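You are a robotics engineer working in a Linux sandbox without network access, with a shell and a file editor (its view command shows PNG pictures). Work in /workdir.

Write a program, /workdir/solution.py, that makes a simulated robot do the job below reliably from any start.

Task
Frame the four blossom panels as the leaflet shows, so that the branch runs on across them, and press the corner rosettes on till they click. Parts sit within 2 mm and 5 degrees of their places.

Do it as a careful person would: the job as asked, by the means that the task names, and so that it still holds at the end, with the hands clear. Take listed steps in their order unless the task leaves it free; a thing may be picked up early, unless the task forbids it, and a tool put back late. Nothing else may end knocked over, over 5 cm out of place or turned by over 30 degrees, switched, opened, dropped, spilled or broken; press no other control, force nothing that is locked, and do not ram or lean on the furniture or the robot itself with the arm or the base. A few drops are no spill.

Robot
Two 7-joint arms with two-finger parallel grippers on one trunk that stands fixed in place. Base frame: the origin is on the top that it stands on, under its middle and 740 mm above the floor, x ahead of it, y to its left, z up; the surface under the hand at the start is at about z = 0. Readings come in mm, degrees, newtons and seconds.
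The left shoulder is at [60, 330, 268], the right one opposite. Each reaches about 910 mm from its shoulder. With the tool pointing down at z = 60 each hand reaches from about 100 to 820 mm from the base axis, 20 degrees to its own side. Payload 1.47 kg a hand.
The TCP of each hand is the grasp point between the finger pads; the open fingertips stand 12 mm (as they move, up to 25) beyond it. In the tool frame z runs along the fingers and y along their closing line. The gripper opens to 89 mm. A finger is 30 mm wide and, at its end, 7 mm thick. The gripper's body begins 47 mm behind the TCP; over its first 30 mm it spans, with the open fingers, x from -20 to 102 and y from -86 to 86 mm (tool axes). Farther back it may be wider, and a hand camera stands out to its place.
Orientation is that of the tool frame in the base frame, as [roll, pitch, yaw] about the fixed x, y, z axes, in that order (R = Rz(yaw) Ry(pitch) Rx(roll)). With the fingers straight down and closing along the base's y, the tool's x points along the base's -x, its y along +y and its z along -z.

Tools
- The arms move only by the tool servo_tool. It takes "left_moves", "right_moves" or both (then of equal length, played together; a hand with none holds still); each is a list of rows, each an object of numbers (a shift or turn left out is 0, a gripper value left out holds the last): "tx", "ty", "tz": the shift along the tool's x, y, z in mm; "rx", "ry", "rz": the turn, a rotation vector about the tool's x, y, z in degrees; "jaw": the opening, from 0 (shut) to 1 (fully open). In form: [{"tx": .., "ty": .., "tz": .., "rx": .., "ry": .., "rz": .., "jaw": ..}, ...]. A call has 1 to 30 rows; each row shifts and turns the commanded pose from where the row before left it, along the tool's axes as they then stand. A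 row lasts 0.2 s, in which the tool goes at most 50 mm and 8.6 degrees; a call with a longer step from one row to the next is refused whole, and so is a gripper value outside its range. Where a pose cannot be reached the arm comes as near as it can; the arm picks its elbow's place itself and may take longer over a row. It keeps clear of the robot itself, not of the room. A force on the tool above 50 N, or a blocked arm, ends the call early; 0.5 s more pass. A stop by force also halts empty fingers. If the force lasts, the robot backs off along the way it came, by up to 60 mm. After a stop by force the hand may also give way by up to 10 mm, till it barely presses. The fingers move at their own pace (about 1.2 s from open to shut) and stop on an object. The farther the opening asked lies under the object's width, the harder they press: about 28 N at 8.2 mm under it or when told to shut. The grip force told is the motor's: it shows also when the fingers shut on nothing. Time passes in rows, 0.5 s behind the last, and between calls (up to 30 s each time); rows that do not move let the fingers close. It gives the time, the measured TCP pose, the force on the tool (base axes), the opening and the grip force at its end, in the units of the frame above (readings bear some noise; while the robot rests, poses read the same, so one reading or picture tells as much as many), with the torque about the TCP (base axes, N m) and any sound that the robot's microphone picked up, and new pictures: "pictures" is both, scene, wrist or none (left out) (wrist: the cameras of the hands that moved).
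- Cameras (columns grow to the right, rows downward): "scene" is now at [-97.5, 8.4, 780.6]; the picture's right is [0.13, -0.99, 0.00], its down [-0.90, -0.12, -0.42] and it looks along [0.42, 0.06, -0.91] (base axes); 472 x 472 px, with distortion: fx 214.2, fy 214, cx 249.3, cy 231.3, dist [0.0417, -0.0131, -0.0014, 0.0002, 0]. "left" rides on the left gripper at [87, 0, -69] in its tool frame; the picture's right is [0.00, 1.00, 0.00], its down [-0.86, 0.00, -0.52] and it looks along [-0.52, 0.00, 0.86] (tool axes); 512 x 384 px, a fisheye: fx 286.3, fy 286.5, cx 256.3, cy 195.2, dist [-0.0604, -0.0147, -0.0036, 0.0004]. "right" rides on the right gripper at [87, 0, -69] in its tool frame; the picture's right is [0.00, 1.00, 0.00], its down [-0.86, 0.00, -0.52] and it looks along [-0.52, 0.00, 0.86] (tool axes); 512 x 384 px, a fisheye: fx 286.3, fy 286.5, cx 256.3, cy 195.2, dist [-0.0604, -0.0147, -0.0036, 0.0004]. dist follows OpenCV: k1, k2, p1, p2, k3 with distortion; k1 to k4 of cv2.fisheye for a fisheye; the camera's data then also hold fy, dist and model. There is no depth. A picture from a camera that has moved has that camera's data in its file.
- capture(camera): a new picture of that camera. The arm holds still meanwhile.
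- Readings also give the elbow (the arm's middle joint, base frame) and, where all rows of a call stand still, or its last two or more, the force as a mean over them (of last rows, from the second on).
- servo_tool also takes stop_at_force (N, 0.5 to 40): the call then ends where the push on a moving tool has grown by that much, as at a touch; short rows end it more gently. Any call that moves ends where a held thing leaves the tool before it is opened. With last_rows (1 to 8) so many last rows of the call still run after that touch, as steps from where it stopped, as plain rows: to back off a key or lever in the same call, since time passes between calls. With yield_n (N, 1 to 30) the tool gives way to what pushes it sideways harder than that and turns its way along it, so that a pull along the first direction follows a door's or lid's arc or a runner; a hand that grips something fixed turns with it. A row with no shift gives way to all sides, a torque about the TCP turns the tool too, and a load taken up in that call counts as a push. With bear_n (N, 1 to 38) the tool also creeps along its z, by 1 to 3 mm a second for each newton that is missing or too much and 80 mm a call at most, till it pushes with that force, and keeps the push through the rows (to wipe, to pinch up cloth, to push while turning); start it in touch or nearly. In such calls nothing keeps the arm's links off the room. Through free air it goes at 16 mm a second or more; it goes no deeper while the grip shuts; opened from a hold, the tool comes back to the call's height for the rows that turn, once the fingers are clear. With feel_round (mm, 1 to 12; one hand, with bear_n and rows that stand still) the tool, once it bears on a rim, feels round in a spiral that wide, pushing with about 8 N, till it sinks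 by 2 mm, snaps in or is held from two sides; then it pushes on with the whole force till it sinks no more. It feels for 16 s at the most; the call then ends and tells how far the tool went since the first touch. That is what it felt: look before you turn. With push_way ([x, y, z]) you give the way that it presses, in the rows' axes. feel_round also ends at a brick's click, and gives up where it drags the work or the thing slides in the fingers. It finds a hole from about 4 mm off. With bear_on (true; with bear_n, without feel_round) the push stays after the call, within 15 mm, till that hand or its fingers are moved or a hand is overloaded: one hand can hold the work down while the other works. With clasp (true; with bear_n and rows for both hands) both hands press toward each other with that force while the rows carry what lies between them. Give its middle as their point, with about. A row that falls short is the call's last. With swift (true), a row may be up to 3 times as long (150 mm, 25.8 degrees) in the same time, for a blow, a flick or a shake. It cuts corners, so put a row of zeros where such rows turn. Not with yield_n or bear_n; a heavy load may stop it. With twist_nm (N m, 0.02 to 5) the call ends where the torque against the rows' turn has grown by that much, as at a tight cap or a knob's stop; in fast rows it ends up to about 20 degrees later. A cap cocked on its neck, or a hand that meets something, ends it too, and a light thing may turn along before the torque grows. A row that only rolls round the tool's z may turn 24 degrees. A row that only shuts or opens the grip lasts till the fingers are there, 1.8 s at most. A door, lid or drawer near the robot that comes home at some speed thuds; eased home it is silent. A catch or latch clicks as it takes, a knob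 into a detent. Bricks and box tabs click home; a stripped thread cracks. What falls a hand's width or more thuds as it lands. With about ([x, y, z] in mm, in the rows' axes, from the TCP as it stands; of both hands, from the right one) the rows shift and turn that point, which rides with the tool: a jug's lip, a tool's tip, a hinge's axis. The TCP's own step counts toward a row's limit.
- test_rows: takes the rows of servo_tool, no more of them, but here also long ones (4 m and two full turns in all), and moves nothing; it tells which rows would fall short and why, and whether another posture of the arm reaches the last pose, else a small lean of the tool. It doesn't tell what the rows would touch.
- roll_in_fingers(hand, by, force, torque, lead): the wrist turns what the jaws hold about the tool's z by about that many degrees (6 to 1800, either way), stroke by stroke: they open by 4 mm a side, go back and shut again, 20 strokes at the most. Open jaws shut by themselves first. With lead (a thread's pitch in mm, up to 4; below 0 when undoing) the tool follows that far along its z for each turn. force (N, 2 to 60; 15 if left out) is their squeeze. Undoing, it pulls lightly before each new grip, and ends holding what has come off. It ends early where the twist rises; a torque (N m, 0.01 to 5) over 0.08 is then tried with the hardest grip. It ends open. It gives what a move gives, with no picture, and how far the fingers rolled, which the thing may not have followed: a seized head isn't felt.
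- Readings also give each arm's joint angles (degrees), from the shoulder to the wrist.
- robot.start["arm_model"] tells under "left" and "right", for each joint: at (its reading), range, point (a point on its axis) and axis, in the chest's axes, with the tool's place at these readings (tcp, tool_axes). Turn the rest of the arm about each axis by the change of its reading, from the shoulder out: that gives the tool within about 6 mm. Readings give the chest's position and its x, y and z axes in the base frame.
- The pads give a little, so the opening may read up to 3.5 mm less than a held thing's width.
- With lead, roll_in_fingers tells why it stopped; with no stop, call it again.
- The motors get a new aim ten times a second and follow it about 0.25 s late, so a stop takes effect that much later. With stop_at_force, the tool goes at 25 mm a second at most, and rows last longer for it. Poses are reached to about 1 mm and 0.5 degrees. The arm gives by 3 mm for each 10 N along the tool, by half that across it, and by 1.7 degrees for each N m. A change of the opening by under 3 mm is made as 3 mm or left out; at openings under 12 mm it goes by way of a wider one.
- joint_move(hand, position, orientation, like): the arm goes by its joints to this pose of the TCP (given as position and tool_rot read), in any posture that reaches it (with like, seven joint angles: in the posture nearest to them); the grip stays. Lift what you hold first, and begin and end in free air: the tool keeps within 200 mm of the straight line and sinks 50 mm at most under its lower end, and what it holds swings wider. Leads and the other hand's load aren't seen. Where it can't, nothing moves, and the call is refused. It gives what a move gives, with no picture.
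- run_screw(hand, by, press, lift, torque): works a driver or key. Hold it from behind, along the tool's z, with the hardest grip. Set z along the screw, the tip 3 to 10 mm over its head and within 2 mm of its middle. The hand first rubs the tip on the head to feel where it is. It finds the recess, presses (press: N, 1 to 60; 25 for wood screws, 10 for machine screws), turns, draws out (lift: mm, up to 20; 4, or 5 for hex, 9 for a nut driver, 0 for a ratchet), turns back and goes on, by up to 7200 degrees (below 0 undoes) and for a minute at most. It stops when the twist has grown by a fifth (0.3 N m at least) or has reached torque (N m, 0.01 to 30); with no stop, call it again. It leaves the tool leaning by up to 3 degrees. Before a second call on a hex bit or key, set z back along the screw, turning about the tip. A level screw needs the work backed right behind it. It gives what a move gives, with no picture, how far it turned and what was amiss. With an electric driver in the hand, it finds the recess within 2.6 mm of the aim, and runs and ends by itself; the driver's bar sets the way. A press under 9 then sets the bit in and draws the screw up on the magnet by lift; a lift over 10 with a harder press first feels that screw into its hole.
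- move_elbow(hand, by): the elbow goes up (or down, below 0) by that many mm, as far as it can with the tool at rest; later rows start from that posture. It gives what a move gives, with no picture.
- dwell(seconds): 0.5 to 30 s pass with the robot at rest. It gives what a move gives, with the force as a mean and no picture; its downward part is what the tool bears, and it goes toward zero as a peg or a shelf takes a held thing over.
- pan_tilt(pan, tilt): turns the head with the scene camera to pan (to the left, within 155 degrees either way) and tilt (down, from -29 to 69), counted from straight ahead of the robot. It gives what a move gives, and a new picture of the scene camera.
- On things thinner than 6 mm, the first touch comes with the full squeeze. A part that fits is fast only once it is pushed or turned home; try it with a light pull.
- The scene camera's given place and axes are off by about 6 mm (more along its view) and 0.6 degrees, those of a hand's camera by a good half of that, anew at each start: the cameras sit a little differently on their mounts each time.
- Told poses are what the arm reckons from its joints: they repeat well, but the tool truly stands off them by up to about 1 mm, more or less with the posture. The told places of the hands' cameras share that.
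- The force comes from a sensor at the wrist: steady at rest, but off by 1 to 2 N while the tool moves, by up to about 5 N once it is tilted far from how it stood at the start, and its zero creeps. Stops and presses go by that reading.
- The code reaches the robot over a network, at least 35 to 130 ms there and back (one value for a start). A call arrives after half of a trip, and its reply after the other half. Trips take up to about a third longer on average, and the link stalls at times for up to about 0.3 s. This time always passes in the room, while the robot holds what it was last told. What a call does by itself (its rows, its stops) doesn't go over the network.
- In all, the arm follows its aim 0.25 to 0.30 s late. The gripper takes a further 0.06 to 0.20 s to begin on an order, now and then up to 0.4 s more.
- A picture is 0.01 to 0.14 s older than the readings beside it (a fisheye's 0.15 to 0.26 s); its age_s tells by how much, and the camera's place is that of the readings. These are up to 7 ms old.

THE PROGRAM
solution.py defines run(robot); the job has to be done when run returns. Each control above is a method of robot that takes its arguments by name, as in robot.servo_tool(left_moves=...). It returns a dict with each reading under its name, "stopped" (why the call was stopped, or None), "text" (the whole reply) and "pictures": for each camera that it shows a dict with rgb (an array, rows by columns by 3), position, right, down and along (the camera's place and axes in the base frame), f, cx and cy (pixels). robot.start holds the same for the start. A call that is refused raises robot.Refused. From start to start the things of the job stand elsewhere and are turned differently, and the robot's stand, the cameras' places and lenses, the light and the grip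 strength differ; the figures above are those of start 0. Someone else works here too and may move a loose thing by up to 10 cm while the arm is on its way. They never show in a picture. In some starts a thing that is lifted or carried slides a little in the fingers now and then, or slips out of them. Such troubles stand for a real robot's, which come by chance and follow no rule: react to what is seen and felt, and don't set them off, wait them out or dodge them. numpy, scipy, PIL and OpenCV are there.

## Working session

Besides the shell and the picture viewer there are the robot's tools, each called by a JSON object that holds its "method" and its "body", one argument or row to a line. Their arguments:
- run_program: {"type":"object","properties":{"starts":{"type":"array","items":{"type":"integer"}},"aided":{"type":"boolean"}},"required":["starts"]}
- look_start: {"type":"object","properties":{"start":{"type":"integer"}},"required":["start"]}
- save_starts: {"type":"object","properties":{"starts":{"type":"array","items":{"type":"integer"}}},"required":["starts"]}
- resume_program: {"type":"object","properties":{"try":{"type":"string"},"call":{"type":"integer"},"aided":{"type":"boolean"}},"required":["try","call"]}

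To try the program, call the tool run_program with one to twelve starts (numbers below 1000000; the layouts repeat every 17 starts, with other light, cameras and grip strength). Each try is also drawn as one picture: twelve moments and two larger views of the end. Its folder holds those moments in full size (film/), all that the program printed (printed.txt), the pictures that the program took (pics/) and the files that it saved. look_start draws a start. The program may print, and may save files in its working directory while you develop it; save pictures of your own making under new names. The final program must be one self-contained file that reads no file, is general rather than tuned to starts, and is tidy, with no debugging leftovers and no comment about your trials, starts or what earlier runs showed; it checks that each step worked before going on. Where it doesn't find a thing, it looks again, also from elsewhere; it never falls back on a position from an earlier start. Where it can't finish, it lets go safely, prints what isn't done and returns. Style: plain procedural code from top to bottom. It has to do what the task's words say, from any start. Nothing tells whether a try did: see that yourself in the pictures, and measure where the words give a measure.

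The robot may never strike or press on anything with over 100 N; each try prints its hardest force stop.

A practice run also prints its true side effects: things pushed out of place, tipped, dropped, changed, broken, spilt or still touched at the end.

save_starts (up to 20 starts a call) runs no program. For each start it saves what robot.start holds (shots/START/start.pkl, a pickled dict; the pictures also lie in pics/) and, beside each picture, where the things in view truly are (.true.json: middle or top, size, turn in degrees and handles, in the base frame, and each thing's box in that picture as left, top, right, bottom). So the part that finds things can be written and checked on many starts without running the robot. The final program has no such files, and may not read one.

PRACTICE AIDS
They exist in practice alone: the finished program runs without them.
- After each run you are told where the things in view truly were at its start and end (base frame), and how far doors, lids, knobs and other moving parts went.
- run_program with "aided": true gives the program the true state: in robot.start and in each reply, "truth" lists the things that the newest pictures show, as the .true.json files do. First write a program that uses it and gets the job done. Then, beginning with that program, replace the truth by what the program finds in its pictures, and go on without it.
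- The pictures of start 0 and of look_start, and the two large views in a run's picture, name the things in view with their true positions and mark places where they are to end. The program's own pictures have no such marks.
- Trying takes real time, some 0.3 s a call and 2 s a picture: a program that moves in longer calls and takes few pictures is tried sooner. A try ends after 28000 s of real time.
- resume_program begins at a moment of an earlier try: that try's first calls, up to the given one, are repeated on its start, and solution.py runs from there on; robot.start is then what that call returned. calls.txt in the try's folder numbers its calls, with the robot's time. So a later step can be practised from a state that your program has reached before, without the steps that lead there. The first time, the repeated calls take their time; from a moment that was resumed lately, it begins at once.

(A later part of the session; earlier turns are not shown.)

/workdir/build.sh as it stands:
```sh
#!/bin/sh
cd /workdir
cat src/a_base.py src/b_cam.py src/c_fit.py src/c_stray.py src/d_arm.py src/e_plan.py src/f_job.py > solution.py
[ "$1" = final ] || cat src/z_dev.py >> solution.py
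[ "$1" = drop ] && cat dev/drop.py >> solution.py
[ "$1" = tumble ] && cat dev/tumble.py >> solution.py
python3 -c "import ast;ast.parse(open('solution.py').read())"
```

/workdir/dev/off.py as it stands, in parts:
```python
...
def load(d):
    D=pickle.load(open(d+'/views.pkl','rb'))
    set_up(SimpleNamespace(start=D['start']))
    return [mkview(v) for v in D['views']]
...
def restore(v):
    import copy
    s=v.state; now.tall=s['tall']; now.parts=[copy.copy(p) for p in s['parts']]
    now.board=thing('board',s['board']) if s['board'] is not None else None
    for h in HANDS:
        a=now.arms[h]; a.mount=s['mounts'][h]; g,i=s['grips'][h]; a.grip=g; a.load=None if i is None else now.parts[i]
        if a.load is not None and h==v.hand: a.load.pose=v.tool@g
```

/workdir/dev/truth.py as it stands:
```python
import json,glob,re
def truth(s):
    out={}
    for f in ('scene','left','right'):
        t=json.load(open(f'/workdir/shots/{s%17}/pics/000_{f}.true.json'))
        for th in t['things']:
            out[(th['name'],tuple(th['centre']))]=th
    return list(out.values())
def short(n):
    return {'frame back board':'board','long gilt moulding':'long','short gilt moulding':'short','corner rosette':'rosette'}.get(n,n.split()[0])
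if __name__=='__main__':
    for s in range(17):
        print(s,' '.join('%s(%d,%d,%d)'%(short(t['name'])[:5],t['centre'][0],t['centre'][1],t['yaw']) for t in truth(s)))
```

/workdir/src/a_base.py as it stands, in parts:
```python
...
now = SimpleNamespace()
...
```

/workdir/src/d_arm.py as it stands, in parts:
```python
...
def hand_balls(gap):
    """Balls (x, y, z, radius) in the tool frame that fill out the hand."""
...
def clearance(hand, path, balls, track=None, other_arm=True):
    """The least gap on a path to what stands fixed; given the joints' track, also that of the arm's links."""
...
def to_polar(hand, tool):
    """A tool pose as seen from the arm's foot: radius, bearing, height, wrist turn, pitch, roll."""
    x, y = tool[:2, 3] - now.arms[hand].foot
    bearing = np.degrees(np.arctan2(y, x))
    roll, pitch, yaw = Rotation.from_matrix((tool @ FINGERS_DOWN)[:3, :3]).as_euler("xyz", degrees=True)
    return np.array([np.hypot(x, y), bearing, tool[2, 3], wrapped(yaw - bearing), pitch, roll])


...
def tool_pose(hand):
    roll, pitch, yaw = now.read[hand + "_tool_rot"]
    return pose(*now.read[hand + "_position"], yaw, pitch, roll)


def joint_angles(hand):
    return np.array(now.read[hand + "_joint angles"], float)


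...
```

```bash
cd /workdir; cat src/e_plan.py
```

```text
# ---------------------------------------------------------------- planning a transfer

HOVER = 55
GRIP_HEIGHT = {"panel": 6.5, "long": 11, "short": 11, "rosette": 2}
# Where along a part to grip it so that the camera sees its near end; the best place first.
SIGHTED_SHIFTS = {"panel": (-18, -4, 14, 32), "long": (50, 64, 80), "short": (8, 24, 42, 60), "rosette": (0,)}
BLIND_SHIFTS = {"panel": (50, -34, -50), "long": (20, -20, -60, 100), "short": (-25, -55), "rosette": (-8, 8)}
PEG_PLAY = 0.6
# How far a tumbled part has to be turned back for it to tip onto its next side.
TIPPING = {"panel": 120, "long": 57, "short": 57, "rosette": 72}


def free_seats(part):
    """The poses on the board in which this part may still go."""
    if part.kind == "panel":
        seats = [pose(POCKET_X[list(BLOSSOMS).index(part.name)], 0, POCKET_FLOOR, 90)]
    elif part.kind == "long":
        seats = [pose(0, s * (PEG_Y + PEG_PLAY), BOARD_TOP, yaw) for s in (-1, 1) for yaw in (0, 180)]
    elif part.kind == "short":
        seats = [pose(s * (PEG_X + PEG_PLAY), 0, BOARD_TOP, yaw) for s in (-1, 1) for yaw in (90, 270)]
    else:
        seats = [pose(x, y, FRAME_TOP, yaw) for x, y in CORNERS for yaw in np.arange(22.5, 360, 45)]
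    return [seat for seat in seats if all(norm(seat[:2, 3] - done.seat[:2, 3]) > 5 for done in seated(part.kind))]


def grasps(part, awkward):
    """Tool poses in a part's frame, each with a cost. Awkward ones will do only to move it aside."""
    kind = part.kind
    shifts = SIGHTED_SHIFTS[kind] + (BLIND_SHIFTS[kind] if awkward else ())
    leans = (0, 15, -12, 30) + ((-24, -32, 42, 52) if awkward else ())
    turns = range(0, 360, 45 if kind == "rosette" and not any(part.rest) else 180)
    for turn, shift, lean, higher in product(turns, shifts, leans, (0, 3) if awkward else (0,)):
        low_corner = 15 * abs(np.sin(np.radians(lean)))
        ahead = shift + (np.clip(lean / 2.5, -11, 11) if kind == "rosette" else 0)
        tips = pose(yaw=turn) @ pose(ahead, 0, GRIP_HEIGHT[kind] + higher + low_corner, pitch=-lean) @ FINGERS_DOWN
        cost = abs(lean) / (10 if awkward else 4) + abs(shift - shifts[0]) / 30 + higher
        yield tips @ pose(z=-finger_length(SIZE[kind][1])), cost


def strain(hand, tools):
    """How hard these tool poses are for an arm; infinite where they are plainly out of its reach."""
    wrist = tools[..., :3, 3] - 247 * tools[..., :3, 2] - [*now.arms[hand].foot, 268]
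    radius = norm(wrist[..., :2], axis=-1)
    turn = wrapped(np.degrees(np.arctan2(tools[..., 1, 0], tools[..., 0, 0]) - np.arctan2(wrist[..., 1], wrist[..., 0])))
    possible = (radius > 190) & (abs(norm(wrist, axis=-1) - 488) < 252) & (abs(turn) < 165)
    lean = np.degrees(np.arccos(np.clip(-tools[..., 2, 2], -1, 1)))
    return np.where(possible, ((radius - 450) / 230) ** 4 + (turn / 150) ** 4 + (lean / 54) ** 8, np.inf)


def low_things(but):
    """The board and the parts, with room for flutes and blossoms."""
    solids = [solids_at(now.board.pose, PRISMS["board"] + PEGS)]
    solids += [solids_at(part.pose, [(outline, low, high + 2.5) for outline, low, high in PRISMS[part.kind]])
               for part in now.parts if part is not but]
    return np.vstack(solids)


def body_height(tool, gap):
    """How high the lowest point of the gripper's body is."""
    balls = hand_balls(gap)
    body = balls_at(tool, balls[balls[:, 2] < -40])
    return (body[:, 2] - body[:, 3]).min()


def opening_for(hand, part, tool):
    """How far to open to take a part with the tool at this pose; None where there is no room."""
    things = low_things(part)
    for gap, margin in ((SIZE[part.kind][1] + 15, 3), (SIZE[part.kind][1] + 8, 1)):
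        tip, balls = finger_length(gap), hand_balls(gap)
        fingers = [(x, side * (gap / 2 + radius), tip - back, radius) for x in (-11.5, -4, 4, 11.5)
                   for side in (-1, 1) for back, radius in ((3, 3.5), (11, 3.5), (25, 7))]
        low = balls_at(tool, np.vstack([fingers, balls[balls[:, 2] < -40]]))
        if ((distance_to(things, low[:, :3]) - low[:, 3]).min() > margin and body_height(tool, gap) > 15
                and clearance(hand, [tool, raised(tool, HOVER)], balls) >= 4):
            return gap
    return None


def hover_over(target):
    return raised(target, HOVER + (3 - target[2, 3] if target[2, 2] > 0.8 else 20))


def way_up(part, tool):
    """The way on which a tool lifts a part; one that lies at an arm's foot is drawn away from it first."""
    outline = carried(part.pose, EDGES[part.kind][:, 0])[:, :2]
    away = min((point - arm.foot for point in outline for arm in now.arms.values()), key=norm)
    clear = pose(*unit(away) * max(FOOT_RADIUS + 25 - norm(away), 0), 4) @ tool
    return line(tool, clear, 8) + line(clear, raised(clear, HOVER - 4), 15)


def rehearse(hand, part, grasp, gap, target):
    """Goes through a transfer in the model and asks the robot. Returns the stage that fails, if any."""
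    empty = hand_balls(gap)
    loaded = np.vstack([empty, load_balls(part.kind, inv(grasp))])
    over_part, at_part = raised(part.pose, HOVER) @ grasp, part.pose @ grasp
    over_target, at_target = hover_over(target) @ grasp, target @ grasp
    if clearance(hand, [over_target, at_target], loaded) < 4:
        return "put"
    park(OTHER[hand])
    legs, joints, start = [], joint_angles(hand), now.arms[hand].aim
    for stage, over, at, up, balls in (("take", over_part, at_part, way_up(part, at_part), empty),
                                       ("put", over_target, at_target, line(at_target, over_target), loaded)):
        way = next(free_ways(hand, joints, start, over, balls, spare=3), None)
        dip = line(over, at) + up
        track = way and joints_along(hand, way[1], dip)
        if not track or clearance(hand, dip, empty, track) < 0:
            return stage
        legs, joints, start = legs + way[0] + [line(over, at), up], track[-1], up[-1]
        if not in_reach(hand, legs):
            return stage
    return None


def alike(tools, others):
    """For each pose, how many of the others are much the same."""
    apart = (tools[..., None, :3, :] - np.reshape(others, (-1, 4, 4))[:, :3]) * [60, 60, 60, 1]
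    return (norm(apart, axis=(-2, -1)) < 22).sum(-1)


def plan_transfer(part, targets, costs, awkward):
    """The easiest way that works to bring a part to one of these poses; None if there is none.

    What has been tried before, and is needed again because it failed, counts as less easy."""
    takes, table = [], []
    for (grasp, cost), hand in product(list(grasps(part, awkward)), HANDS):
        tool, tried = part.pose @ grasp, now.arms[hand].tried
        cost += strain(hand, tool) + 0.5 * now.arms[hand].parked + alike(tool, tried)
        gap = np.isfinite(cost) and opening_for(hand, part, tool)
        if gap and len(targets) and body_height(targets[0] @ grasp, gap) > 3:
            takes.append((hand, grasp, gap))
            cost += gap < SIZE[part.kind][1] + 10
            table.append(cost + costs + strain(hand, targets @ grasp) + alike(targets @ grasp, tried))
    table = np.array(table)
    for _ in range(150):
        if not np.isfinite(table).any():
            break
        take, index = np.unravel_index(table.argmin(), table.shape)
        hand, grasp, gap = takes[take]
        failed = rehearse(hand, part, grasp, gap, targets[index])
        if failed is None:
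            return SimpleNamespace(hand=hand, grasp=grasp, gap=gap, target=targets[index], seat=None,
                                   cost=table[take, index])
        table[take, index if failed == "put" else slice(None)] = np.inf
        table[take] += 0.1
    return None


def free_spots(part):
    """Level poses on the table at which a part would lie well clear of everything else."""
    length, width = SIZE[part.kind]
    x, y = np.array(now.table_size) / 2 - 60
    places = np.array([now.table @ pose(*at) for at in product(np.arange(-x, x, 35), np.arange(-y, y, 35))])
    spots = (places[:, None] @ [pose(yaw=yaw) for yaw in range(0, 45 if part.kind == "rosette" else 360, 30)]).reshape(-1, 4, 4)
    things, room = low_things(part), width / 2 + (80 if any(part.rest) else 28)
    for along in np.linspace(-1, 1, length // 30 + 1) * (length - width) / 2:
        points = (spots @ [along, 0, 8, 1])[:, :3]
        on_top = (abs(carried(inv(now.table), points)[:, :2]) < (x, y)).all(1)
        spots = spots[on_top & (distance_to(things, points * [1, 1, 0] + [0, 0, 11]) > room)
                      & (distance_to(now.tall, points) > width / 2 + 75)]
    return spots


def can_seat(hand, kind, grasp, seat):
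    """Whether a hand could hold a part at its seat with this grasp."""
    target = now.board.pose @ seat
    loaded = np.vstack([hand_balls(SIZE[kind][1] + 8), load_balls(kind, inv(grasp))])
    tools = [hover_over(target) @ grasp, target @ grasp]
    if not np.isfinite(strain(hand, tools[1])) or clearance(hand, tools, loaded) < 4:
        return False
    track = [upright(hand, tool) for tool in tools]
    return all(joints is not None for joints in track) and clearance(hand, tools, loaded, track, other_arm=False) >= 5


def tipped(part):
    """How a part is let go over a spot: level if it is upright, else turned back far enough to tip over."""
    if not any(part.rest):
        return np.eye(4)
    turn = pose(0, 0, 0, 0, *-np.clip(part.rest, -TIPPING[part.kind], TIPPING[part.kind]))
    lowest = carried(turn @ pose(0, 0, 0, 0, *part.rest), skin(part)[0])[:, 2].min()
    return raised(turn, 8 - lowest) @ pose(z=-THICKNESS[part.kind] / 2)


def plan_relay(part):
    """A transfer to a free spot from which the part is easy to bring to its seat."""
    spots = free_spots(part)
    onward = np.full(len(spots), np.inf)
    for (grasp, cost), hand in product(list(grasps(part, False)), HANDS):
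        seats = [seat for seat in free_seats(part) if can_seat(hand, part.kind, grasp, seat)]
        if seats:
            cost += strain(hand, now.board.pose @ np.array(seats) @ grasp).min()
            onward = np.minimum(onward, cost + 2 * strain(hand, spots @ grasp))
    onward += norm(spots[:, :2, 3] - part.pose[:2, 3], axis=1) / 400 + 5 * alike(spots, part.pose)
    return plan_transfer(part, spots @ tipped(part), onward, True)


def plan_for(part):
    """Straight to the seat, unless it is much easier, or only possible, by way of a spot on the table."""
    plan = plan_transfer(part, now.board.pose @ np.array(free_seats(part)), 0, False)
    if plan:
        plan.seat = inv(now.board.pose) @ plan.target
    if plan is None or plan.cost > 5:
        relay = plan_relay(part)
        if relay and (plan is None or relay.cost + 2 < plan.cost):
            return relay
    return plan
```

```bash
cd /workdir; cat src/f_job.py src/z_dev.py dev/tumble.py
```

```text
# ---------------------------------------------------------------- handling the parts

# How far a held part may have slid, in the tool's axes at the fingertips.
IN_FINGERS = np.array([6, 0.6, 3, 0.4, 5, 0.4])
# How far a part may be from its seat once it is let go.
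NEAR_SEAT = {"panel": np.array([2, 2, 2, 2, 1, 1]), "long": np.array([2, 2, 1, 0.3, 1, 1])}
NEAR_SEAT["short"] = NEAR_SEAT["long"]
# How high above its seat a part first meets the pocket's rim or the pegs' tips.
ENTRY = {"panel": 3, "long": 28, "short": 18, "rosette": 8}
# Tries beside the measured place: along the tool's x and across it. The far ones land on the rim.
SEARCH = [(0, 0), (0, 3), (0, 0), (1, 0), (-1, 0), (0, 1), (0, -1), (0, -3), (0, 0), (2.2, 0), (-2.2, 0), (0, 0)]


def underside(part, frame):
    """The corners of a part's underside, if it were at this pose."""
    length, width = SIZE[part.kind]
    return carried(frame, [(x * length / 2, y * width / 2, 0) for x in (-1, 1) for y in (-1, 1)])


def lowest_fingertip(tool, gap):
    return carried(tool, [(x, 0, finger_length(gap)) for x in (-15, 15)])[:, 2].min()


def holds(hand):
    load = now.arms[hand].load
    return load is not None and abs(finger_gap(hand) - SIZE[load.kind][1]) < (9 if load.fallen else 4)


def see_held(hand):
    """Measures how the part sits in the fingers, looking farther afield if it has slid. Returns the view."""
    arm, view = now.arms[hand], look(hand)
    part = arm.load
    if not holds(hand):
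        raise Trouble(f"the {part.kind} has slipped out of the fingers")
    tips = view.tool @ pose(z=finger_length(view.gap) - 4)
    spread = IN_FINGERS * ([0.5, 1, 0.4, 1, 0.3, 1] if part.kind == "rosette" else 1)
    best, found = 0.5, None
    part.pose = view.tool @ arm.grip
    if visible_edges(view, part)[0].sum() < 16:
        return view
    for reach in (4, 12, 30):
        part.pose = view.tool @ arm.grip
        quality = fit(part, [view], spread, reach, tips)
        if quality > best:
            best, found = quality + 0.03, part.pose
        if best > 0.8:
            break
    if found is None:
        raise Trouble(f"the {part.kind} does not sit in the fingers as it should")
    part.pose, arm.grip = found, inv(view.tool) @ found
    return view


def see_board(view, reach):
    level = pose(*now.board.pose[:2, 3], yaw=yaw_of(now.board.pose))
    put_board(level)
    if fit(now.board, [view], BOARD_NEARBY, reach) < 0.4:
        put_board(level)
        raise Trouble("the board is not where it was")


def lies_as_planned(hand, part):
    """Measures a part on the table from close by. Tells whether it lies much as was thought."""
    planned, name, view = part.pose, part.name, look(hand)
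    if fit_loose(part, [view], 10) < 0.5:
        now.arms[hand].tried.append(raised(view.tool, -HOVER))
        raise Trouble(f"the {part.kind} is not where it was")
    if part.kind == "panel":
        name_panel(part, [view])
    change = step_between(planned, part.pose)
    return part.name == name and norm(change[:2]) < 5 and abs(change[5]) < 6


def take(part, plan):
    """Picks a part up. Returns False, with nothing touched, if the plan turns out not to suit."""
    hand, arm = plan.hand, now.arms[plan.hand]
    set_gap(hand, plan.gap)
    over_part = raised(part.pose, HOVER) @ plan.grasp
    arrived = roam(hand, over_part)
    if arrived:
        move(hand, over_part)
        if not part.astray and not lies_as_planned(hand, part):
            return False
    arm.tried += [part.pose @ plan.grasp, plan.target @ plan.grasp]
    now.daring += 2
    if not arrived or rehearse(hand, part, plan.grasp, plan.gap, plan.target):
        return False
    move(hand, raised(part.pose, HOVER - 15) @ plan.grasp)
    if lower(hand, HOVER - 15, 6) and tool_pose(hand)[2, 3] > (part.pose @ plan.grasp)[2, 3] + 3.5:
        raise Trouble(f"the fingers met something above the {part.kind}")
    set_gap(hand, 0)
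    slid = step_between(part.pose @ plan.grasp, tool_pose(hand))
    arm.load, arm.grip = part, inv(plan.grasp @ from_step(slid * [1, 0, 1, 0, 1, 0]))
    part.astray = True
    if not holds(hand):
        raise Trouble(f"the fingers missed the {part.kind}")
    follow(hand, way_up(part, arm.aim))
    try:
        if not part.fallen:
            see_held(hand)
    except Trouble:
        if holds(hand):
            lower(hand, HOVER, 8)
            let_go(hand, 12)
        raise
    return True


def let_go(hand, extra):
    """Opens the fingers by a little and draws them straight up; from under a tumbled part, back first."""
    arm = now.arms[hand]
    part, arm.load = arm.load, None
    part.pose = tool_pose(hand) @ arm.grip
    set_gap(hand, SIZE[part.kind][1] + extra)
    if any(part.rest):
        move(hand, arm.aim @ pose(z=-30), 10)
    rise_to(hand, arm.aim[2, 3] + HOVER + 10)


def set_down(hand, spot):
    """Lays the held part on the table. One that had fallen has to be looked at again."""
    arm, part = now.arms[hand], now.arms[hand].load
    if not travel(hand, hover_over(spot) @ inv(arm.grip)):
        raise Trouble(f"no way to lay the {part.kind} down")
    move(hand, raised(spot, 25) @ inv(arm.grip), 15)
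    lower(hand, 27, 8)
    let_go(hand, 12)
    part.pose, part.astray = pose(*part.pose[:2, 3], yaw=yaw_of(part.pose)), part.fallen


def line_up(hand, goal):
    """Brings the held part to a pose as exactly as the joints allow."""
    arm = now.arms[hand]
    tool = goal @ inv(arm.grip)
    move(hand, tool, 10)
    for _ in range(4):
        miss = underside(arm.load, tool_pose(hand) @ arm.grip) - underside(arm.load, goal)
        if abs(miss[:, :2]).max() < 0.55:
            break
        move(hand, arm.aim @ from_step(0.6 * step_between(tool_pose(hand), tool)))


def off_seat(part, seat):
    """How far a part's corners are from their places: the most sideways, and the most upward."""
    miss = underside(part, inv(now.board.pose @ seat) @ part.pose) - underside(part, np.eye(4))
    return abs(miss[:, :2]).max(), miss[:, 2].max()


def slide_onto_pegs(hand, seat):
    """Lowers a moulding onto its pegs till the fingers are just above the panels.

    It is drawn outward and rocked in, one end after the other, so that the corner laps do not catch."""
    arm = now.arms[hand]
    if lower(hand, ENTRY[arm.load.kind] + 3 - 12.5, 8):
        return
    outward = 1.8 * np.sign(seat[:2, 1] @ seat[:2, 3])
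    depth = lowest_fingertip(arm.aim, finger_gap(hand)) - 28
    tilt = np.degrees(depth / (SIZE[arm.load.kind][0] - 48))
    path = [arm.aim]
    for along, share, pitch in ((-2, 0, 0), (-2, 0.5, tilt), (2, 0.5, tilt), (2, 1, 0), (0, 1, 0)):
        path += line(path[-1], arm.aim @ arm.grip @ pose(along, outward, -share * depth, pitch=pitch) @ inv(arm.grip), 1.5)
    feel(hand, path[1:], 15)


def insert(hand, seat):
    """Brings the held part over its seat and lets it in, trying again where it catches.

    A pocket is so shallow that, in doubt, a panel counts as in only if it lies lower than it did on the rim."""
    arm, part = now.arms[hand], now.arms[hand].load
    if not travel(hand, hover_over(now.board.pose @ seat) @ inv(arm.grip)):
        raise Trouble(f"no way to the {part.kind}'s seat")
    see_board(see_held(hand), 12)
    above = raised(seat, ENTRY[part.kind] + 3)
    move(hand, now.board.pose @ raised(above, 2) @ inv(arm.grip), 12)
    low_enough = {"panel": 1.1, "long": 15, "short": 9, "rosette": 5.5}[part.kind]
    seated_height = (now.board.pose @ seat @ inv(arm.grip))[2, 3]
    for along, across in SEARCH:
        see_board(see_held(hand), 6)
        aside = unit(arm.aim[:3, :2].T * [1, 1, 0]).T @ (along, across)
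        line_up(hand, pose(*aside) @ now.board.pose @ above)
        if part.kind in ("long", "short"):
            slide_onto_pegs(hand, seat)
        else:
            lower(hand, ENTRY[part.kind] + 3 + (2.5 if part.kind == "panel" else -1), 7)
        see_board(see_held(hand), 10)
        sideways, upward = off_seat(part, seat)
        if part.kind == "panel":
            upward = max(upward - 2.2, tool_pose(hand)[2, 3] - seated_height)
        if sideways < (2.2 if part.kind == "panel" else 5) and upward < low_enough:
            let_go(hand, 7)
            return
        if part.kind == "panel":
            low_enough = np.clip(upward - 2.2, low_enough, 3.2)
        rise_to(hand, (now.board.pose @ raised(above, 2) @ inv(arm.grip))[2, 3])
    raise Trouble(f"the {part.kind} will not go in")


def press(point, force):
    """Presses on a point of the board with shut fingers. Returns the height reached and what was heard."""
    tips = (now.board.pose @ pose(*point))[:3, 3]
    options = []
    for hand, lean in product(HANDS, (0, 10, -10, 20, -20)):
        for yaw in (yaw_of(now.arms[hand].aim), *range(0, 360, 30)):
            tool = pose(*tips, yaw=yaw, pitch=-lean) @ FINGERS_DOWN @ pose(z=-finger_length(0))
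            cost = strain(hand, tool) + abs(lean) / 3 + norm(step_between(now.arms[hand].aim, tool)) / 150
            if np.isfinite(cost) and clearance(hand, [tool], hand_balls(0)) > 4:
                options.append((cost, hand, tool))
    for _, hand, tool in sorted(options, key=lambda option: option[0]):
        park(OTHER[hand])
        set_gap(hand, 0)
        if roam(hand, raised(tool, 25)) and in_reach(hand, [[tool]]):
            break
    else:
        raise Trouble("no way to press there")
    move(hand, raised(tool, 12))
    lower(hand, 43, force)
    height, heard = tool_pose(hand)[2, 3] + point[2] - tool[2, 3], now.read.get("heard") or ""
    rise_to(hand, tool[2, 3] + 40)
    return height, heard


def lies_in_seat(part, seat, views):
    """Tells whether these pictures show a part lying in its seat."""
    before = part.pose
    part.seat, part.pose = seat, now.board.pose @ seat
    quality = fit(part, views, NEAR_SEAT[part.kind], 8)
    sideways, upward = off_seat(part, seat)
    part.seat, part.pose = None, before
    return quality > 0.4 and (sideways < 2 and upward < 3.2 if part.kind == "panel" else sideways < 4.5 and upward < 6)


def press_on(seat):
    """Presses a rosette till it clicks; one that is home already shows by its height."""
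    for force in (33, 40):
        height, heard = press((*seat[:2, 3], ROSETTE_TOP), force)
        if abs(height - ROSETTE_TOP) > 3.5:
            raise Trouble("the rosette is not on its peg")
        if "snap" in heard:
            return
    if height > ROSETTE_TOP + 1.6:
        raise Trouble("the rosette will not click")


def finish(part, seat, views):
    """Makes sure that a part which has been let go is home in this seat."""
    if part.kind == "rosette":
        press_on(seat)
    elif not lies_in_seat(part, seat, views):
        raise Trouble(f"the {part.kind} does not lie in its seat")
    part.seat, part.pose, part.astray = seat, now.board.pose @ seat, False


def fit_part(part, hand, seat):
    """Puts the held part into its seat and makes sure of it."""
    insert(hand, seat)
    part.pose, view = now.board.pose @ seat, look(hand)
    see_board(view, 10)
    finish(part, seat, [view])


def advance(kind):
    """Brings one part of this kind to its seat or to a handier spot. A part that lies astray goes first.

    Where there is no way with the usual margin round the hand, it dares a few mm less."""
    for hand in HANDS:
        straighten(hand)
    loose = [part for part in loose_parts() if part.kind == kind and free_seats(part)]
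    loose.sort(key=lambda part: min(norm(part.pose[:2, 3] - arm.aim[:2, 3]) for arm in now.arms.values()))
    for daring, part in product((0, 7), strays() or loose):
        now.daring = daring
        plan = plan_relay(part) if part.astray else plan_for(part)
        if plan is None:
            continue
        if take(part, plan):
            if plan.seat is None:
                set_down(plan.hand, plan.target)
            else:
                fit_part(part, plan.hand, plan.seat)
        return
    raise Trouble(f"no {kind} found that a hand can take")


def put_aside(hand):
    """Lays the held part on the handiest free spot or, with no way to one, on what is under it."""
    arm = now.arms[hand]
    rise_to(hand, (hover_over(arm.aim @ arm.grip) @ inv(arm.grip))[2, 3] + 50)
    spots = free_spots(arm.load)
    tools = spots @ inv(arm.grip)
    order = np.argsort(strain(hand, tools) + norm(tools[:, :3] - arm.aim[:3], axis=(1, 2)) / 200)
    for spot in spots[order[:40]]:
        if travel(hand, hover_over(spot) @ inv(arm.grip)):
            set_down(hand, spot)
            return
    lower(hand, (arm.aim @ arm.grip)[2, 3] + 2, 5)
    let_go(hand, 8)


def free_hands():
    """Lays down what is held, notes where something has slipped out, and lifts the hands clear."""
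    for hand, arm in now.arms.items():
        if holds(hand):
            put_aside(hand)
        elif arm.load is not None:
            let_go(hand, 12)
        rise_to(hand, 100)


# ---------------------------------------------------------------- the job

MOST_TROUBLES = 12


def survey(shift):
    """Pictures of the whole table from above, taken all round each arm's foot."""
    views = []
    for hand in sorted(HANDS, key=lambda hand: now.arms[hand].parked):
        park(OTHER[hand])
        set_gap(hand, 89)
        out = OUTWARD[hand]
        for bearing in (-70, -35, 0, 35, 70):
            for radius in (400 + 3 * shift, 270):
                if roam(hand, from_polar(hand, [radius, out * (bearing + shift), SURVEY_HEIGHT, -out * 90, -28, 0])):
                    views.append(look(hand))
                    break
    return views


def close_views(place, shift):
    """Close pictures of a place with each camera, the wrist turned three ways."""
    views = []
    for hand in sorted(HANDS, key=lambda hand: now.arms[hand].parked):
        radius, bearing = to_polar(hand, place)[:2]
        park(OTHER[hand])
        set_gap(hand, 89)
        for turn in (-110, 0, 110):
            for nearer, height in ((0, 140), (60, 200), (120, 260)):
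                if roam(hand, from_polar(hand, [np.clip(radius - nearer, 290, 620), bearing, height, turn + 2 * shift, 0, 0])):
                    views.append(look(hand))
                    break
    return views


def seek(part, shift):
    """Looks round the place where a part left the fingers. Tells whether it lies tumbled or on something."""
    views = close_views(part.pose, shift)
    put_board(pose(*now.board.pose[:2, 3], yaw=yaw_of(now.board.pose)))
    fit(now.board, views, BOARD_NEARBY, 12)
    if not locate(part, views, 55 + 3 * abs(shift)):
        return False
    seats = [seat for seat in free_seats(part) if norm((now.board.pose @ seat - part.pose)[:3, 3]) < 8]
    if seats and not any(part.rest):
        with suppress(Trouble):
            finish(part, seats[0], views_of(part, views, 3))
    return any(part.rest) or underside(part, part.pose)[:, 2].max() > 7


def set_up(robot):
    now.robot, now.read = robot, robot.start
    now.leaflet, now.board, now.parts, now.calibrated, now.daring = None, None, [], False, 0
    now.arms = {hand: set_up_arm(hand) for hand in HANDS}
    now.table, now.table_size = find_table(robot.start["pictures"]["scene"])
    now.tall = room_solids()


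def take_stock(attempt):
    """Frees the hands and finds the board and the parts afresh, each time from somewhat other places."""
    shift = (0, 12, -12)[attempt % 3]
    free_hands()
    lost = strays()
    if lost and seek(lost[0], shift):
        return
    views = survey(shift)
    find_board(views)
    if not now.calibrated:
        calibrate(views + close_views(now.board.pose, shift))
        now.calibrated = True
    find_parts(views)
    if lost and sum(part.kind == lost[0].kind for part in now.parts) < COUNT[lost[0].kind]:
        now.parts += lost
        raise Trouble(f"the {lost[0].kind} that fell is not to be seen")


def run(robot):
    set_up(robot)
    troubles, known = 0, False
    for _ in range(60):
        missing = [kind for kind, count in COUNT.items() if len(seated(kind)) < count]
        if not missing or troubles > MOST_TROUBLES:
            break
        try:
            if not known:
                take_stock(troubles)
            advance(missing[0])
            known = not strays()
        except Trouble as trouble:
            print("Trouble:", trouble)
            troubles, known = troubles + 1, False
    with suppress(Trouble):
        free_hands()
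        for hand in HANDS:
            park(hand)
    for kind, count in COUNT.items():
        if len(seated(kind)) < count:
            print(f"Not done: {count - len(seated(kind))} of {count} {kind} parts are not in place.")


# ======================= development logging (not part of the final program)
import pickle, time, traceback, copy
_V, _LOG = [], []
def _say(*a):
    _LOG.append('%5.0f v%d ' % (now.read['clock'], len(_V) - 1) + ' '.join(str(x) for x in a))
def _r(x, n=1): return np.round(np.asarray(x, float), n).tolist()
def _wrap(name, after):
    f = globals()[name]
    def g(*a, **k):
        out = f(*a, **k); after(out, *a, **k); return out
    globals()[name] = g
def _state():
    return dict(board=now.board and now.board.pose.copy(), parts=[copy.copy(p) for p in now.parts], tall=now.tall, mounts={h: a.mount for h, a in now.arms.items()},
                grips={h: (a.grip, a.load and [p is a.load for p in now.parts].index(True)) for h, a in now.arms.items()})
_wrap('look', lambda v, h: _V.append(dict(hand=h, lens=v.lens, tool=v.tool, gap=v.gap, state=_state(), clock=now.read['clock'], read={k: x for k, x in now.read.items() if k != 'pictures'})))
_fit = fit
def fit(item, views, spread, reach=8, axes=None):
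    p = item.pose; q = _fit(item, views, spread, reach, axes)
    if len(views) == 1: _say('   fit', item.name, 'q%.2f' % q, _r(step_between(p, item.pose)))
    return q
_wrap('calibrate', lambda o, v: _say('mounts', len(v), [_r(step_between(CAMERA_MOUNT, now.arms[h].mount), 2) for h in HANDS]))
_wrap('find_parts', lambda o, v: _say('parts', [(p.name, *_r(p.pose[:3, 3], 0), round(yaw_of(p.pose))) for p in now.parts if p.seat is None]))
_wrap('plan_for', lambda p, part: _say('PLAN', part.name, _r(part.pose[:2, 3], 0), p and ('relay' if p.seat is None else 'direct', _r(p.cost), p.hand, 'gap', p.gap, 'shift', _r(norm(p.grasp[:2, 3]), 0), 'pick', _r(to_polar(p.hand, part.pose @ p.grasp)[:5], 0), 'put', _r(to_polar(p.hand, p.target @ p.grasp)[:5], 0))))
_wrap('off_seat', lambda o, part, seat: _say('  off_seat', part.name, _r(o), _r(step_between(now.board.pose @ seat, part.pose))))
_wrap('line_up', lambda o, h, goal: _say('  line_up', _r(step_between(goal, tool_pose(h) @ now.arms[h].grip), 2)))
_wrap('lower', lambda o, h, by, force: _say('  lower', _r(by), o, now.read[h + '_position'], 'F', now.read[h + '_ft_force'], now.read.get('heard', '')))
_wrap('press', lambda o, *a: _say('  press', o))
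_wrap('fit_part', lambda o, part, *a: _say('DONE', part.name))
_wrap('locate', lambda o, p, v, s: _say('LOCATE', p.name, o, p.rest, _r(now.debug, 2), _r(p.pose[:3, 3]), _r(Rotation.from_matrix(p.pose[:3, :3]).as_euler('xyz', degrees=True)), len(v)))
_wrap('feel', lambda o, h, path, f: f == 15 and _say('  rock', o, now.read[h + '_position'], 'F', now.read[h + '_ft_force']))
_wrap('plan_relay', lambda p, part: part.astray and _say('STRAY PLAN', part.name, p and (_r(p.cost), p.hand, 'gap', p.gap, 'grasp', _r(p.grasp[:3, 3], 0), 'pick', _r(to_polar(p.hand, part.pose @ p.grasp), 0), 'put', _r(to_polar(p.hand, p.target @ p.grasp), 0))))
MOST_TROUBLES = 6

_wrap('servo', lambda o, h, rows, **k: (now.read['stopped'] and 'as was asked' not in now.read['stopped'] or now.read.get('heard')) and _say('  !!', h, now.read['stopped'], now.read.get('heard'), now.read[h + '_position'], len(rows)))
_wrap('set_gap', lambda o, h, g: g == 0 and now.read[h + '_finger_gap'] > 5 and _say('  grip', h))
_wrap('travel', lambda o, h, g: o or _say('  no travel', h, _r(to_polar(h, g), 0)))
_re = straighten
def straighten(h):
    q = joint_angles(h); _re(h)
    if abs(q[2]) > 20: _say('  elbow', h, *q.round().astype(int), '->', *joint_angles(h).round().astype(int), _r(step_between(now.arms[h].aim, tool_pose(h))), now.read['stopped'] or '')
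_T = Trouble.__init__
def _ti(self, *a): _T(self, *a); _say('TROUBLE', *a)
Trouble.__init__ = _ti
_run = run
class _Spy:
    def __init__(s, r): s._r = r
    def __getattr__(s, n): return getattr(s._r, n)
    def test_rows(s, **k):
        o = s._r.test_rows(**k)
        if 'fall short' in o['text']: _say('  TEST', list(k), len(list(k.values())[0]), o['text'][:420].replace('\n', ' '))
        return o
def run(robot):
    robot = _Spy(robot)
    t = time.process_time()
    try: _run(robot)
    except Exception: _say(traceback.format_exc()); print(traceback.format_exc()[-700:])
    _say('END cpu %.0f' % (time.process_time() - t), {k: len(seated(k)) for k in COUNT}); print(_LOG[-1])
    open('log.txt', 'w').write('\n'.join(_LOG) + '\n')
    pickle.dump(dict(start=robot.start, views=_V), open('views.pkl', 'wb'))
def _run(robot):
    set_up(robot); take_stock(0); n = 0
    for kind, rest, twice in (('rosette', (90, 0), 1), ('short', (0, 90), 1), ('panel', (180, 0), 0), ('long', (0, 90), 0)):
        part = min((p for p in loose_parts() if p.kind == kind), key=lambda p: norm(p.pose[:2, 3] - (400, 0)))
        part.rest, part.fallen, part.astray = rest, True, True
        _say('=== TUMBLE', kind)
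        for i in range(7):
            try:
                advance(kind)
            except Trouble: n += 1
            try:
                take_stock(n)
            except Trouble: n += 1
            T = [t for t in now.read.get('truth', []) if kind in t['name'] and t['tilt'] > 5]
            _say('  truth tilts', [(t['centre'], t['tilt']) for v in _V[-3:] for t in v['read'].get('truth', []) if t['tilt'] > 5][:1])
            if not strays(): break
            if twice and any(part.rest):
                twice = 0
                if kind == 'rosette': part.pose = part.pose @ pose(yaw=180)
                else: part.rest = (0, -part.rest[1])
        else:
            print('FAILED', kind); return
        print('righted', kind, i)
```

```bash
cd /workdir; export PYTHONPATH=dev:$PYTHONPATH; cat dev/lg.sh; cat dev/off.py; ls runs | tail -8; sh dev/lg.sh 023_start126 | grep -v -E "fit rosette|line_up|off_seat" | cut -c1-200 | awk '/no travel/{n++; if(n>6) next} {print}' | head -70
```

```text
# usage: lg.sh RUN [from-view]   : terse log
cut -c1-${W:-190} runs/$1*/log.txt | grep -v -E " name |lower 40|elbow|line_up" | awk -v from=${2:-0} '{v=substr($2,2)+0} v>=from' | awk '/ fit /{q=substr($5,2)+0; s=$0; sub(/.*\[/,"",s); sub(/\]/,"",s); n=split(s,a,", "); m=0; for(i=1;i<=n;i++){x=a[i]<0?-a[i]:a[i]; if(x>m)m=x}; if(q>=0.7&&m<2.2)next} {print}'
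import sys,pickle,time,glob; sys.path.insert(0,'/workdir'); sys.path.insert(0,'/workdir/dev')
import solution as S
from solution import *
from truth import truth, short
np.set_printoptions(suppress=True,linewidth=200,precision=2)
class View(SimpleNamespace):
    def __getattr__(s,n):
        if n!='tint': raise AttributeError(n)
        s.tint=tint_of(smoothed(s.lens)); return s.tint
def mkview(v):
    v=View(**v)
    if now.arms[v.hand].table_tint is None: now.arms[v.hand].table_tint=table_tint(v.tint)
    return v
def load(d):
    D=pickle.load(open(d+'/views.pkl','rb'))
    set_up(SimpleNamespace(start=D['start']))
    return [mkview(v) for v in D['views']]
def true_pose(t):
    n=short(t['name']); yaw=t['yaw']; c=np.array(t['centre'],float)
    if n in BLOSSOMS:
        yaw+=90; d={'blue':2.5,'red':-.5}.get(n,0); c[:2]+=d*np.array([np.cos(np.radians(yaw)),np.sin(np.radians(yaw))])
    return n,c,yaw+22.5*(n=='rosette')
def errs(s,things):
    out=[]
    for p in things:
        c=[true_pose(t) for t in truth(s)]; c=[t for t in c if t[0]==p.name]
        n,c,yaw=min(c,key=lambda t:norm(t[1][:2]-p.pose[:2,3]))
        per={'rosette':45,'panel':360}.get(p.kind,180)
        out.append('%s %.1f/%.0f q%.2f'%(n[:4],norm(c[:2]-p.pose[:2,3]),(yaw_of(p.pose)-yaw+per/2)%per-per/2,getattr(p,'quality',0))+(' m%.2f,%.2f'%tuple(sorted(p.matches.values())[:-3:-1]) if hasattr(p,'matches') else ''))
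    return ' | '.join(out)
def overlay(view,items,reach=2,sc=2,fingers=False):
    im=cv2.resize(np.clip(view.lens['rgb']*1.3,0,255).astype(np.uint8),None,fx=sc,fy=sc,interpolation=cv2.INTER_CUBIC)
    if fingers:
        x,y=np.meshgrid(np.arange(-1.5,1.5,.01),np.arange(-1,1,.01)); C=camera_of(view); r=np.dstack([x,y,0*x+1]).reshape(-1,3)@C[:3,:3].T
        hit=ray_lengths(finger_solids(view),C[:3,3],r).min(1)<1e9
        for u in project(view.lens,C,C[:3,3]+r[hit])[0]: cv2.circle(im,tuple(((u+.5)*sc-.5).round().astype(int)),0,(0,160,255),-1)
    for it in items:
        m=edge_marks(view,it,reach); u0=m.pixels-m.shift[:,None]*m.normal
        for u,f,s in zip(u0,m.found,m.shift):
            cv2.circle(im,tuple((((u+.5)*sc-.5)*8).round().astype(int)),10,(0,255,255) if f and abs(s)<1.3 else (255,0,255),-1,cv2.LINE_AA,3)
    return im[::-1,::-1]
def sheet(ims,cols=2,out='/workdir/dev/a.png'):
    ims=list(ims)
    while len(ims)%cols: ims.append(ims[0]*0)
    cv2.imwrite(out,np.vstack([np.hstack(ims[i:i+cols]) for i in range(0,len(ims),cols)])[...,::-1])
def restore(v):
    import copy
    s=v.state; now.tall=s['tall']; now.parts=[copy.copy(p) for p in s['parts']]
    now.board=thing('board',s['board']) if s['board'] is not None else None
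    for h in HANDS:
        a=now.arms[h]; a.mount=s['mounts'][h]; g,i=s['grips'][h]; a.grip=g; a.load=None if i is None else now.parts[i]
        if a.load is not None and h==v.hand: a.load.pose=v.tool@g
021_start124
021_start125
021_start126
022_start113
022_start121
022_start130
023_start124
023_start126
  105 v15 mounts 16 [[-0.32, 2.97, 4.19, -0.54, 0.26, -0.01], [-2.28, 0.82, 1.85, 0.01, 0.2, -0.2]]
  105 v15 parts [('long', 389.0, 90.0, 0.0, -8), ('long', 388.0, 159.0, 0.0, 4), ('red', 458.0, -377.0, 1.0, 166), ('white', 671.0, -325.0, 0.0, 171), ('pink', 252.0, -321.0, 1.0, 11), ('blu
  105 v15 === TUMBLE rosette
  124 v15 STRAY PLAN rosette (3.9, 'right', 'gap', 39, 'grasp', [1.0, 0.0, 31.0], 'pick', [388.0, 7.0, 31.0, -102.0, 24.0, 0.0], 'put', [384.0, 16.0, 25.0, -76.0, -48.0, -0.0])
  144 v15   grip right
  155 v15   lower 27.0 True [429.2, -222.6, 28.0] F [0.3, 0.4, 0.3] 
  207 v21 LOCATE rosette True (160, 0) [0.85, 0.95, 0.72, 0.73, 0.83] [431.6, -214.3, 3.4] [-0.3, -1.2, -135.4] 6
  207 v21   truth tilts [([431.0, -216.0, 8.0], 159)]
  207 v21 STRAY PLAN rosette (3.7, 'left', 'gap', 39, 'grasp', [1.0, 0.0, 31.0], 'pick', [659.0, -56.0, 34.0, 100.0, 25.0, 0.0], 'put', [665.0, -56.0, 29.0, -3.0, -48.0, -0.0])
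  234 v21   grip left
  239 v21   !! left stopped in row 10 (left hand): the held thing left the tool; the commanded pose is now the measured one None [429.6, -217.7, 105.3] 16
  239 v21 TROUBLE stopped in row 10 (left hand): the held thing left the tool; the commanded pose is now the measured one
  290 v27 LOCATE rosette True (160, 0) [0.71, 0.93, 0.59, 0.6, 0.68] [445.2, -219.3, 4.6] [1.0, -11.6, 55.0] 6
  290 v27   truth tilts [([445.0, -221.0, 8.0], 159)]
  290 v27 STRAY PLAN rosette (3.5, 'right', 'gap', 39, 'grasp', [1.0, 0.0, 31.0], 'pick', [397.0, 15.0, 35.0, 40.0, 12.0, 1.0], 'put', [396.0, 16.0, 29.0, -106.0, -48.0, -0.0])
  317 v27   grip right
  330 v27   lower 27.0 False [440.7, -217.8, 28.1] F [0.3, 0.3, 0.6] 
  383 v33 LOCATE rosette True (160, 0) [0.83, 0.94, 0.72, 0.73, 0.81] [441.2, -254.0, 4.0] [-0.4, -1.1, -110.6] 6
  383 v33   truth tilts [([440.0, -254.0, 8.0], 159)]
  409 v33 STRAY PLAN rosette (4.2, 'right', 'gap', 39, 'grasp', [10.0, -0.0, 31.0], 'pick', [384.0, 10.0, 35.0, 59.0, -29.0, 0.0], 'put', [396.0, 16.0, 37.0, 75.0, 42.0, -0.0])
  426 v33   grip right
  437 v33   lower 27.0 False [440.5, -221.5, 35.3] F [0.2, 0.0, -0.2] 
  488 v39 LOCATE rosette True (160, 0) [0.83, 0.95, 0.72, 0.7, 0.81] [442.3, -255.7, 3.8] [-0.0, -2.2, 178.0] 6
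  488 v39   truth tilts [([441.0, -256.0, 8.0], 159)]
  513 v39 STRAY PLAN rosette (4.5, 'right', 'gap', 39, 'grasp', [10.0, -0.0, 31.0], 'pick', [381.0, 11.0, 35.0, -13.0, -28.0, 0.0], 'put', [384.0, 16.0, 37.0, 105.0, 42.0, -0.0])
  529 v39   grip right
  541 v39   lower 27.0 False [430.6, -226.1, 35.9] F [0.1, -0.5, -0.5] 
  593 v45 LOCATE rosette True (160, 0) [0.82, 0.95, 0.7, 0.69, 0.8] [453.9, -258.5, 4.2] [-0.3, -7.5, 132.2] 6
  593 v45   truth tilts [([454.0, -258.0, 8.0], 159)]
  616 v45 STRAY PLAN rosette (4.4, 'right', 'gap', 39, 'grasp', [1.0, 0.0, 31.0], 'pick', [402.0, 10.0, 35.0, 122.0, 17.0, -0.0], 'put', [473.0, -21.0, 29.0, -38.0, -48.0, -0.0])
  634 v45   grip right
  649 v45   lower 27.0 False [500.1, -502.4, 28.2] F [-0.4, -0.1, 1.4] 
  654 v45   no travel right [497.0, -24.0, 140.0, -86.0, 0.0, -0.0]
  654 v45   no travel right [437.0, -24.0, 200.0, -86.0, 0.0, -0.0]
  659 v46   no travel right [497.0, -24.0, 140.0, 24.0, 0.0, -0.0]
  659 v46   no travel right [437.0, -24.0, 200.0, 24.0, 0.0, -0.0]
  659 v46   no travel right [377.0, -24.0, 260.0, 24.0, 0.0, -0.0]
  659 v46   no travel right [497.0, -24.0, 140.0, 134.0, 0.0, -0.0]
  684 v49 LOCATE rosette True (90, 0) [0.12, 0.94, 0.03, 0.1, 0.07] [511.0, -523.7, 7.2] [-0.0, 1.2, -62.1] 4
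  684 v49   truth tilts [([513.0, -524.0, 12.0], 87)]
  706 v49 STRAY PLAN rosette None
  706 v49 STRAY PLAN rosette None
  706 v49 TROUBLE no rosette found that a hand can take
  746 v52 LOCATE rosette True (0, 0) [0.15, 0.9, 0.13, 0.11, 0.13] [494.7, -367.3, 19.9] [-0.1, -0.1, 152.0] 3
  746 v52   truth tilts [([513.0, -524.0, 12.0], 87)]
  746 v52 END cpu 92 {'panel': 0, 'long': 0, 'short': 0, 'rosette': 0}
```

```bash
cd /workdir; export PYTHONPATH=dev:$PYTHONPATH; ./build.sh final; grep -E "^ *(6[4-9][0-9]|70[0-9]) " runs/023_start126/log.txt | cut -c1-260 | head -30; cat > /tmp/t.py <<'E'
from off import *
V=load('runs/023_start126')
for i in (45,46,47,49,50):
    v=V[i]; print(i,v.hand,v.read['right_joint angles'],v.read['right_position'],v.read['right_tool_rot'],v.read['left_position'])
v=V[46]; restore(v); now.read=v.read; now.arms['right'].aim=tool_pose('right')
h='right'; a=now.arms[h]
print(to_polar(h,a.aim)); print(a.limits)
print('cl',clearance(h,[a.aim],hand_balls(89)),clearance(h,[a.aim],hand_balls(89),[joint_angles(h)]))
E
python3 /tmp/t.py
```

```text
  649 v45   lower 27.0 False [500.1, -502.4, 28.2] F [-0.4, -0.1, 1.4] 
  654 v45   elbow right 64 41 -62 129 142 -17 -71 -> 64 41 -62 129 142 -17 -71 [0.6, 0.0, -0.0, 0.0, -0.1, -0.2] 
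  654 v45   no travel right [497.0, -24.0, 140.0, -86.0, 0.0, -0.0]
  654 v45   elbow right 64 41 -62 129 142 -17 -71 -> 64 41 -62 129 142 -17 -71 [0.6, 0.0, -0.0, 0.0, -0.1, -0.2] 
  654 v45   elbow right 64 41 -62 129 142 -17 -71 -> 64 41 -62 129 142 -17 -71 [0.6, 0.0, -0.0, 0.0, -0.1, -0.2] 
  654 v45   no travel right [437.0, -24.0, 200.0, -86.0, 0.0, -0.0]
  654 v45   elbow right 64 41 -62 129 142 -17 -71 -> 64 41 -62 129 142 -17 -71 [0.6, 0.0, -0.0, 0.0, -0.1, -0.2] 
  654 v45   elbow right 64 41 -62 129 142 -17 -71 -> 64 41 -62 129 142 -17 -71 [0.6, 0.0, -0.0, 0.0, -0.1, -0.2] 
  658 v45   elbow right -43 11 23 99 175 -70 -90 -> -43 11 23 99 175 -70 -90 [-0.0, 0.1, -0.1, 0.2, 0.2, -0.1] 
  659 v46   elbow right -43 11 23 99 175 -71 -90 -> -43 11 23 99 175 -71 -90 [0.2, -0.3, -0.1, 0.1, 0.2, -0.1] 
  659 v46   no travel right [497.0, -24.0, 140.0, 24.0, 0.0, -0.0]
  659 v46   elbow right -43 11 23 99 175 -71 -90 -> -43 11 23 99 175 -71 -90 [0.2, -0.3, -0.1, 0.1, 0.2, -0.1] 
  659 v46   elbow right -43 11 23 99 175 -71 -90 -> -43 11 23 99 175 -71 -90 [0.2, -0.3, -0.1, 0.1, 0.2, -0.1] 
  659 v46   no travel right [437.0, -24.0, 200.0, 24.0, 0.0, -0.0]
  659 v46   elbow right -43 11 23 99 175 -71 -90 -> -43 11 23 99 175 -71 -90 [0.2, -0.3, -0.1, 0.1, 0.2, -0.1] 
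  659 v46   elbow right -43 11 23 99 175 -71 -90 -> -43 11 23 99 175 -71 -90 [0.2, -0.3, -0.1, 0.1, 0.2, -0.1] 
  659 v46   no travel right [377.0, -24.0, 260.0, 24.0, 0.0, -0.0]
  659 v46   elbow right -43 11 23 99 175 -71 -90 -> -43 11 23 99 175 -71 -90 [0.2, -0.3, -0.1, 0.1, 0.2, -0.1] 
  659 v46   elbow right -43 11 23 99 175 -71 -90 -> -43 11 23 99 175 -71 -90 [0.2, -0.3, -0.1, 0.1, 0.2, -0.1] 
  659 v46   no travel right [497.0, -24.0, 140.0, 134.0, 0.0, -0.0]
  659 v46   elbow right -43 11 23 99 175 -71 -90 -> -43 11 23 99 175 -71 -90 [0.2, -0.3, -0.1, 0.1, 0.2, -0.1] 
  659 v46   elbow right -43 11 23 99 175 -71 -90 -> -43 11 23 99 175 -71 -90 [0.2, -0.3, -0.1, 0.1, 0.2, -0.1] 
  659 v46   no travel right [437.0, -24.0, 200.0, 134.0, 0.0, -0.0]
  659 v46   elbow right -43 11 23 99 175 -71 -90 -> -43 11 23 99 175 -71 -90 [0.2, -0.3, -0.1, 0.1, 0.2, -0.1] 
  659 v46   elbow right -43 11 23 99 175 -71 -90 -> -43 11 23 99 175 -71 -90 [0.2, -0.3, -0.1, 0.1, 0.2, -0.1] 
  659 v46   no travel right [377.0, -24.0, 260.0, 134.0, 0.0, -0.0]
  659 v46   elbow right -43 11 23 99 175 -71 -90 -> -43 11 23 99 175 -71 -90 [0.2, -0.3, -0.1, 0.1, 0.2, -0.1] 
  659 v46   elbow right -43 11 23 99 175 -71 -90 -> -43 11 23 99 175 -71 -90 [0.2, -0.3, -0.1, 0.1, 0.2, -0.1] 
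  659 v46   no travel right [270.0, -70.0, 330.0, 0.0, 0.0, -0.0]
  659 v46   elbow right -43 11 23 99 175 -71 -90 -> -43 11 23 99 175 -71 -90 [0.2, -0.3, -0.1, 0.1, 0.2, -0.1] 
45 left [-47.3, -43.0, -14.9, 134.8, -10.2, 87.4, 12.1] [152.3, -583.5, 330.0] [179.9, 0.1, -69.9] [402.6, -186.1, 139.6]
46 right [-42.7, 10.8, 22.6, 99.2, 175.3, -70.7, -89.6] [405.6, -480.8, 260.2] [-179.8, -0.3, -109.4] [152.4, 584.5, 329.3]
47 left [-42.7, 10.8, 22.6, 99.2, 175.4, -70.7, -89.6] [405.5, -480.8, 260.2] [-179.8, -0.3, -109.4] [350.3, -216.9, 139.8]
49 left [-42.7, 10.8, 22.6, 99.2, 175.4, -70.7, -89.6] [405.6, -480.8, 260.2] [-179.8, -0.3, -109.4] [350.0, -217.5, 140.0]
50 left [-42.7, 10.8, 22.6, 99.2, 175.4, -70.7, -89.6] [405.5, -480.8, 260.2] [-179.8, -0.3, -109.4] [349.9, -218.6, 140.3]
[377.15 -23.6  260.2  -85.8   -0.3    0.2 ]
[[-175.  175.]
 [-116.  118.]
 [-175.  175.]
 [  -3.  181.]
 [-175.  175.]
 [ -95.  178.]
 [-175.  175.]]
cl 224.0514143300162 83.22711685106111
```

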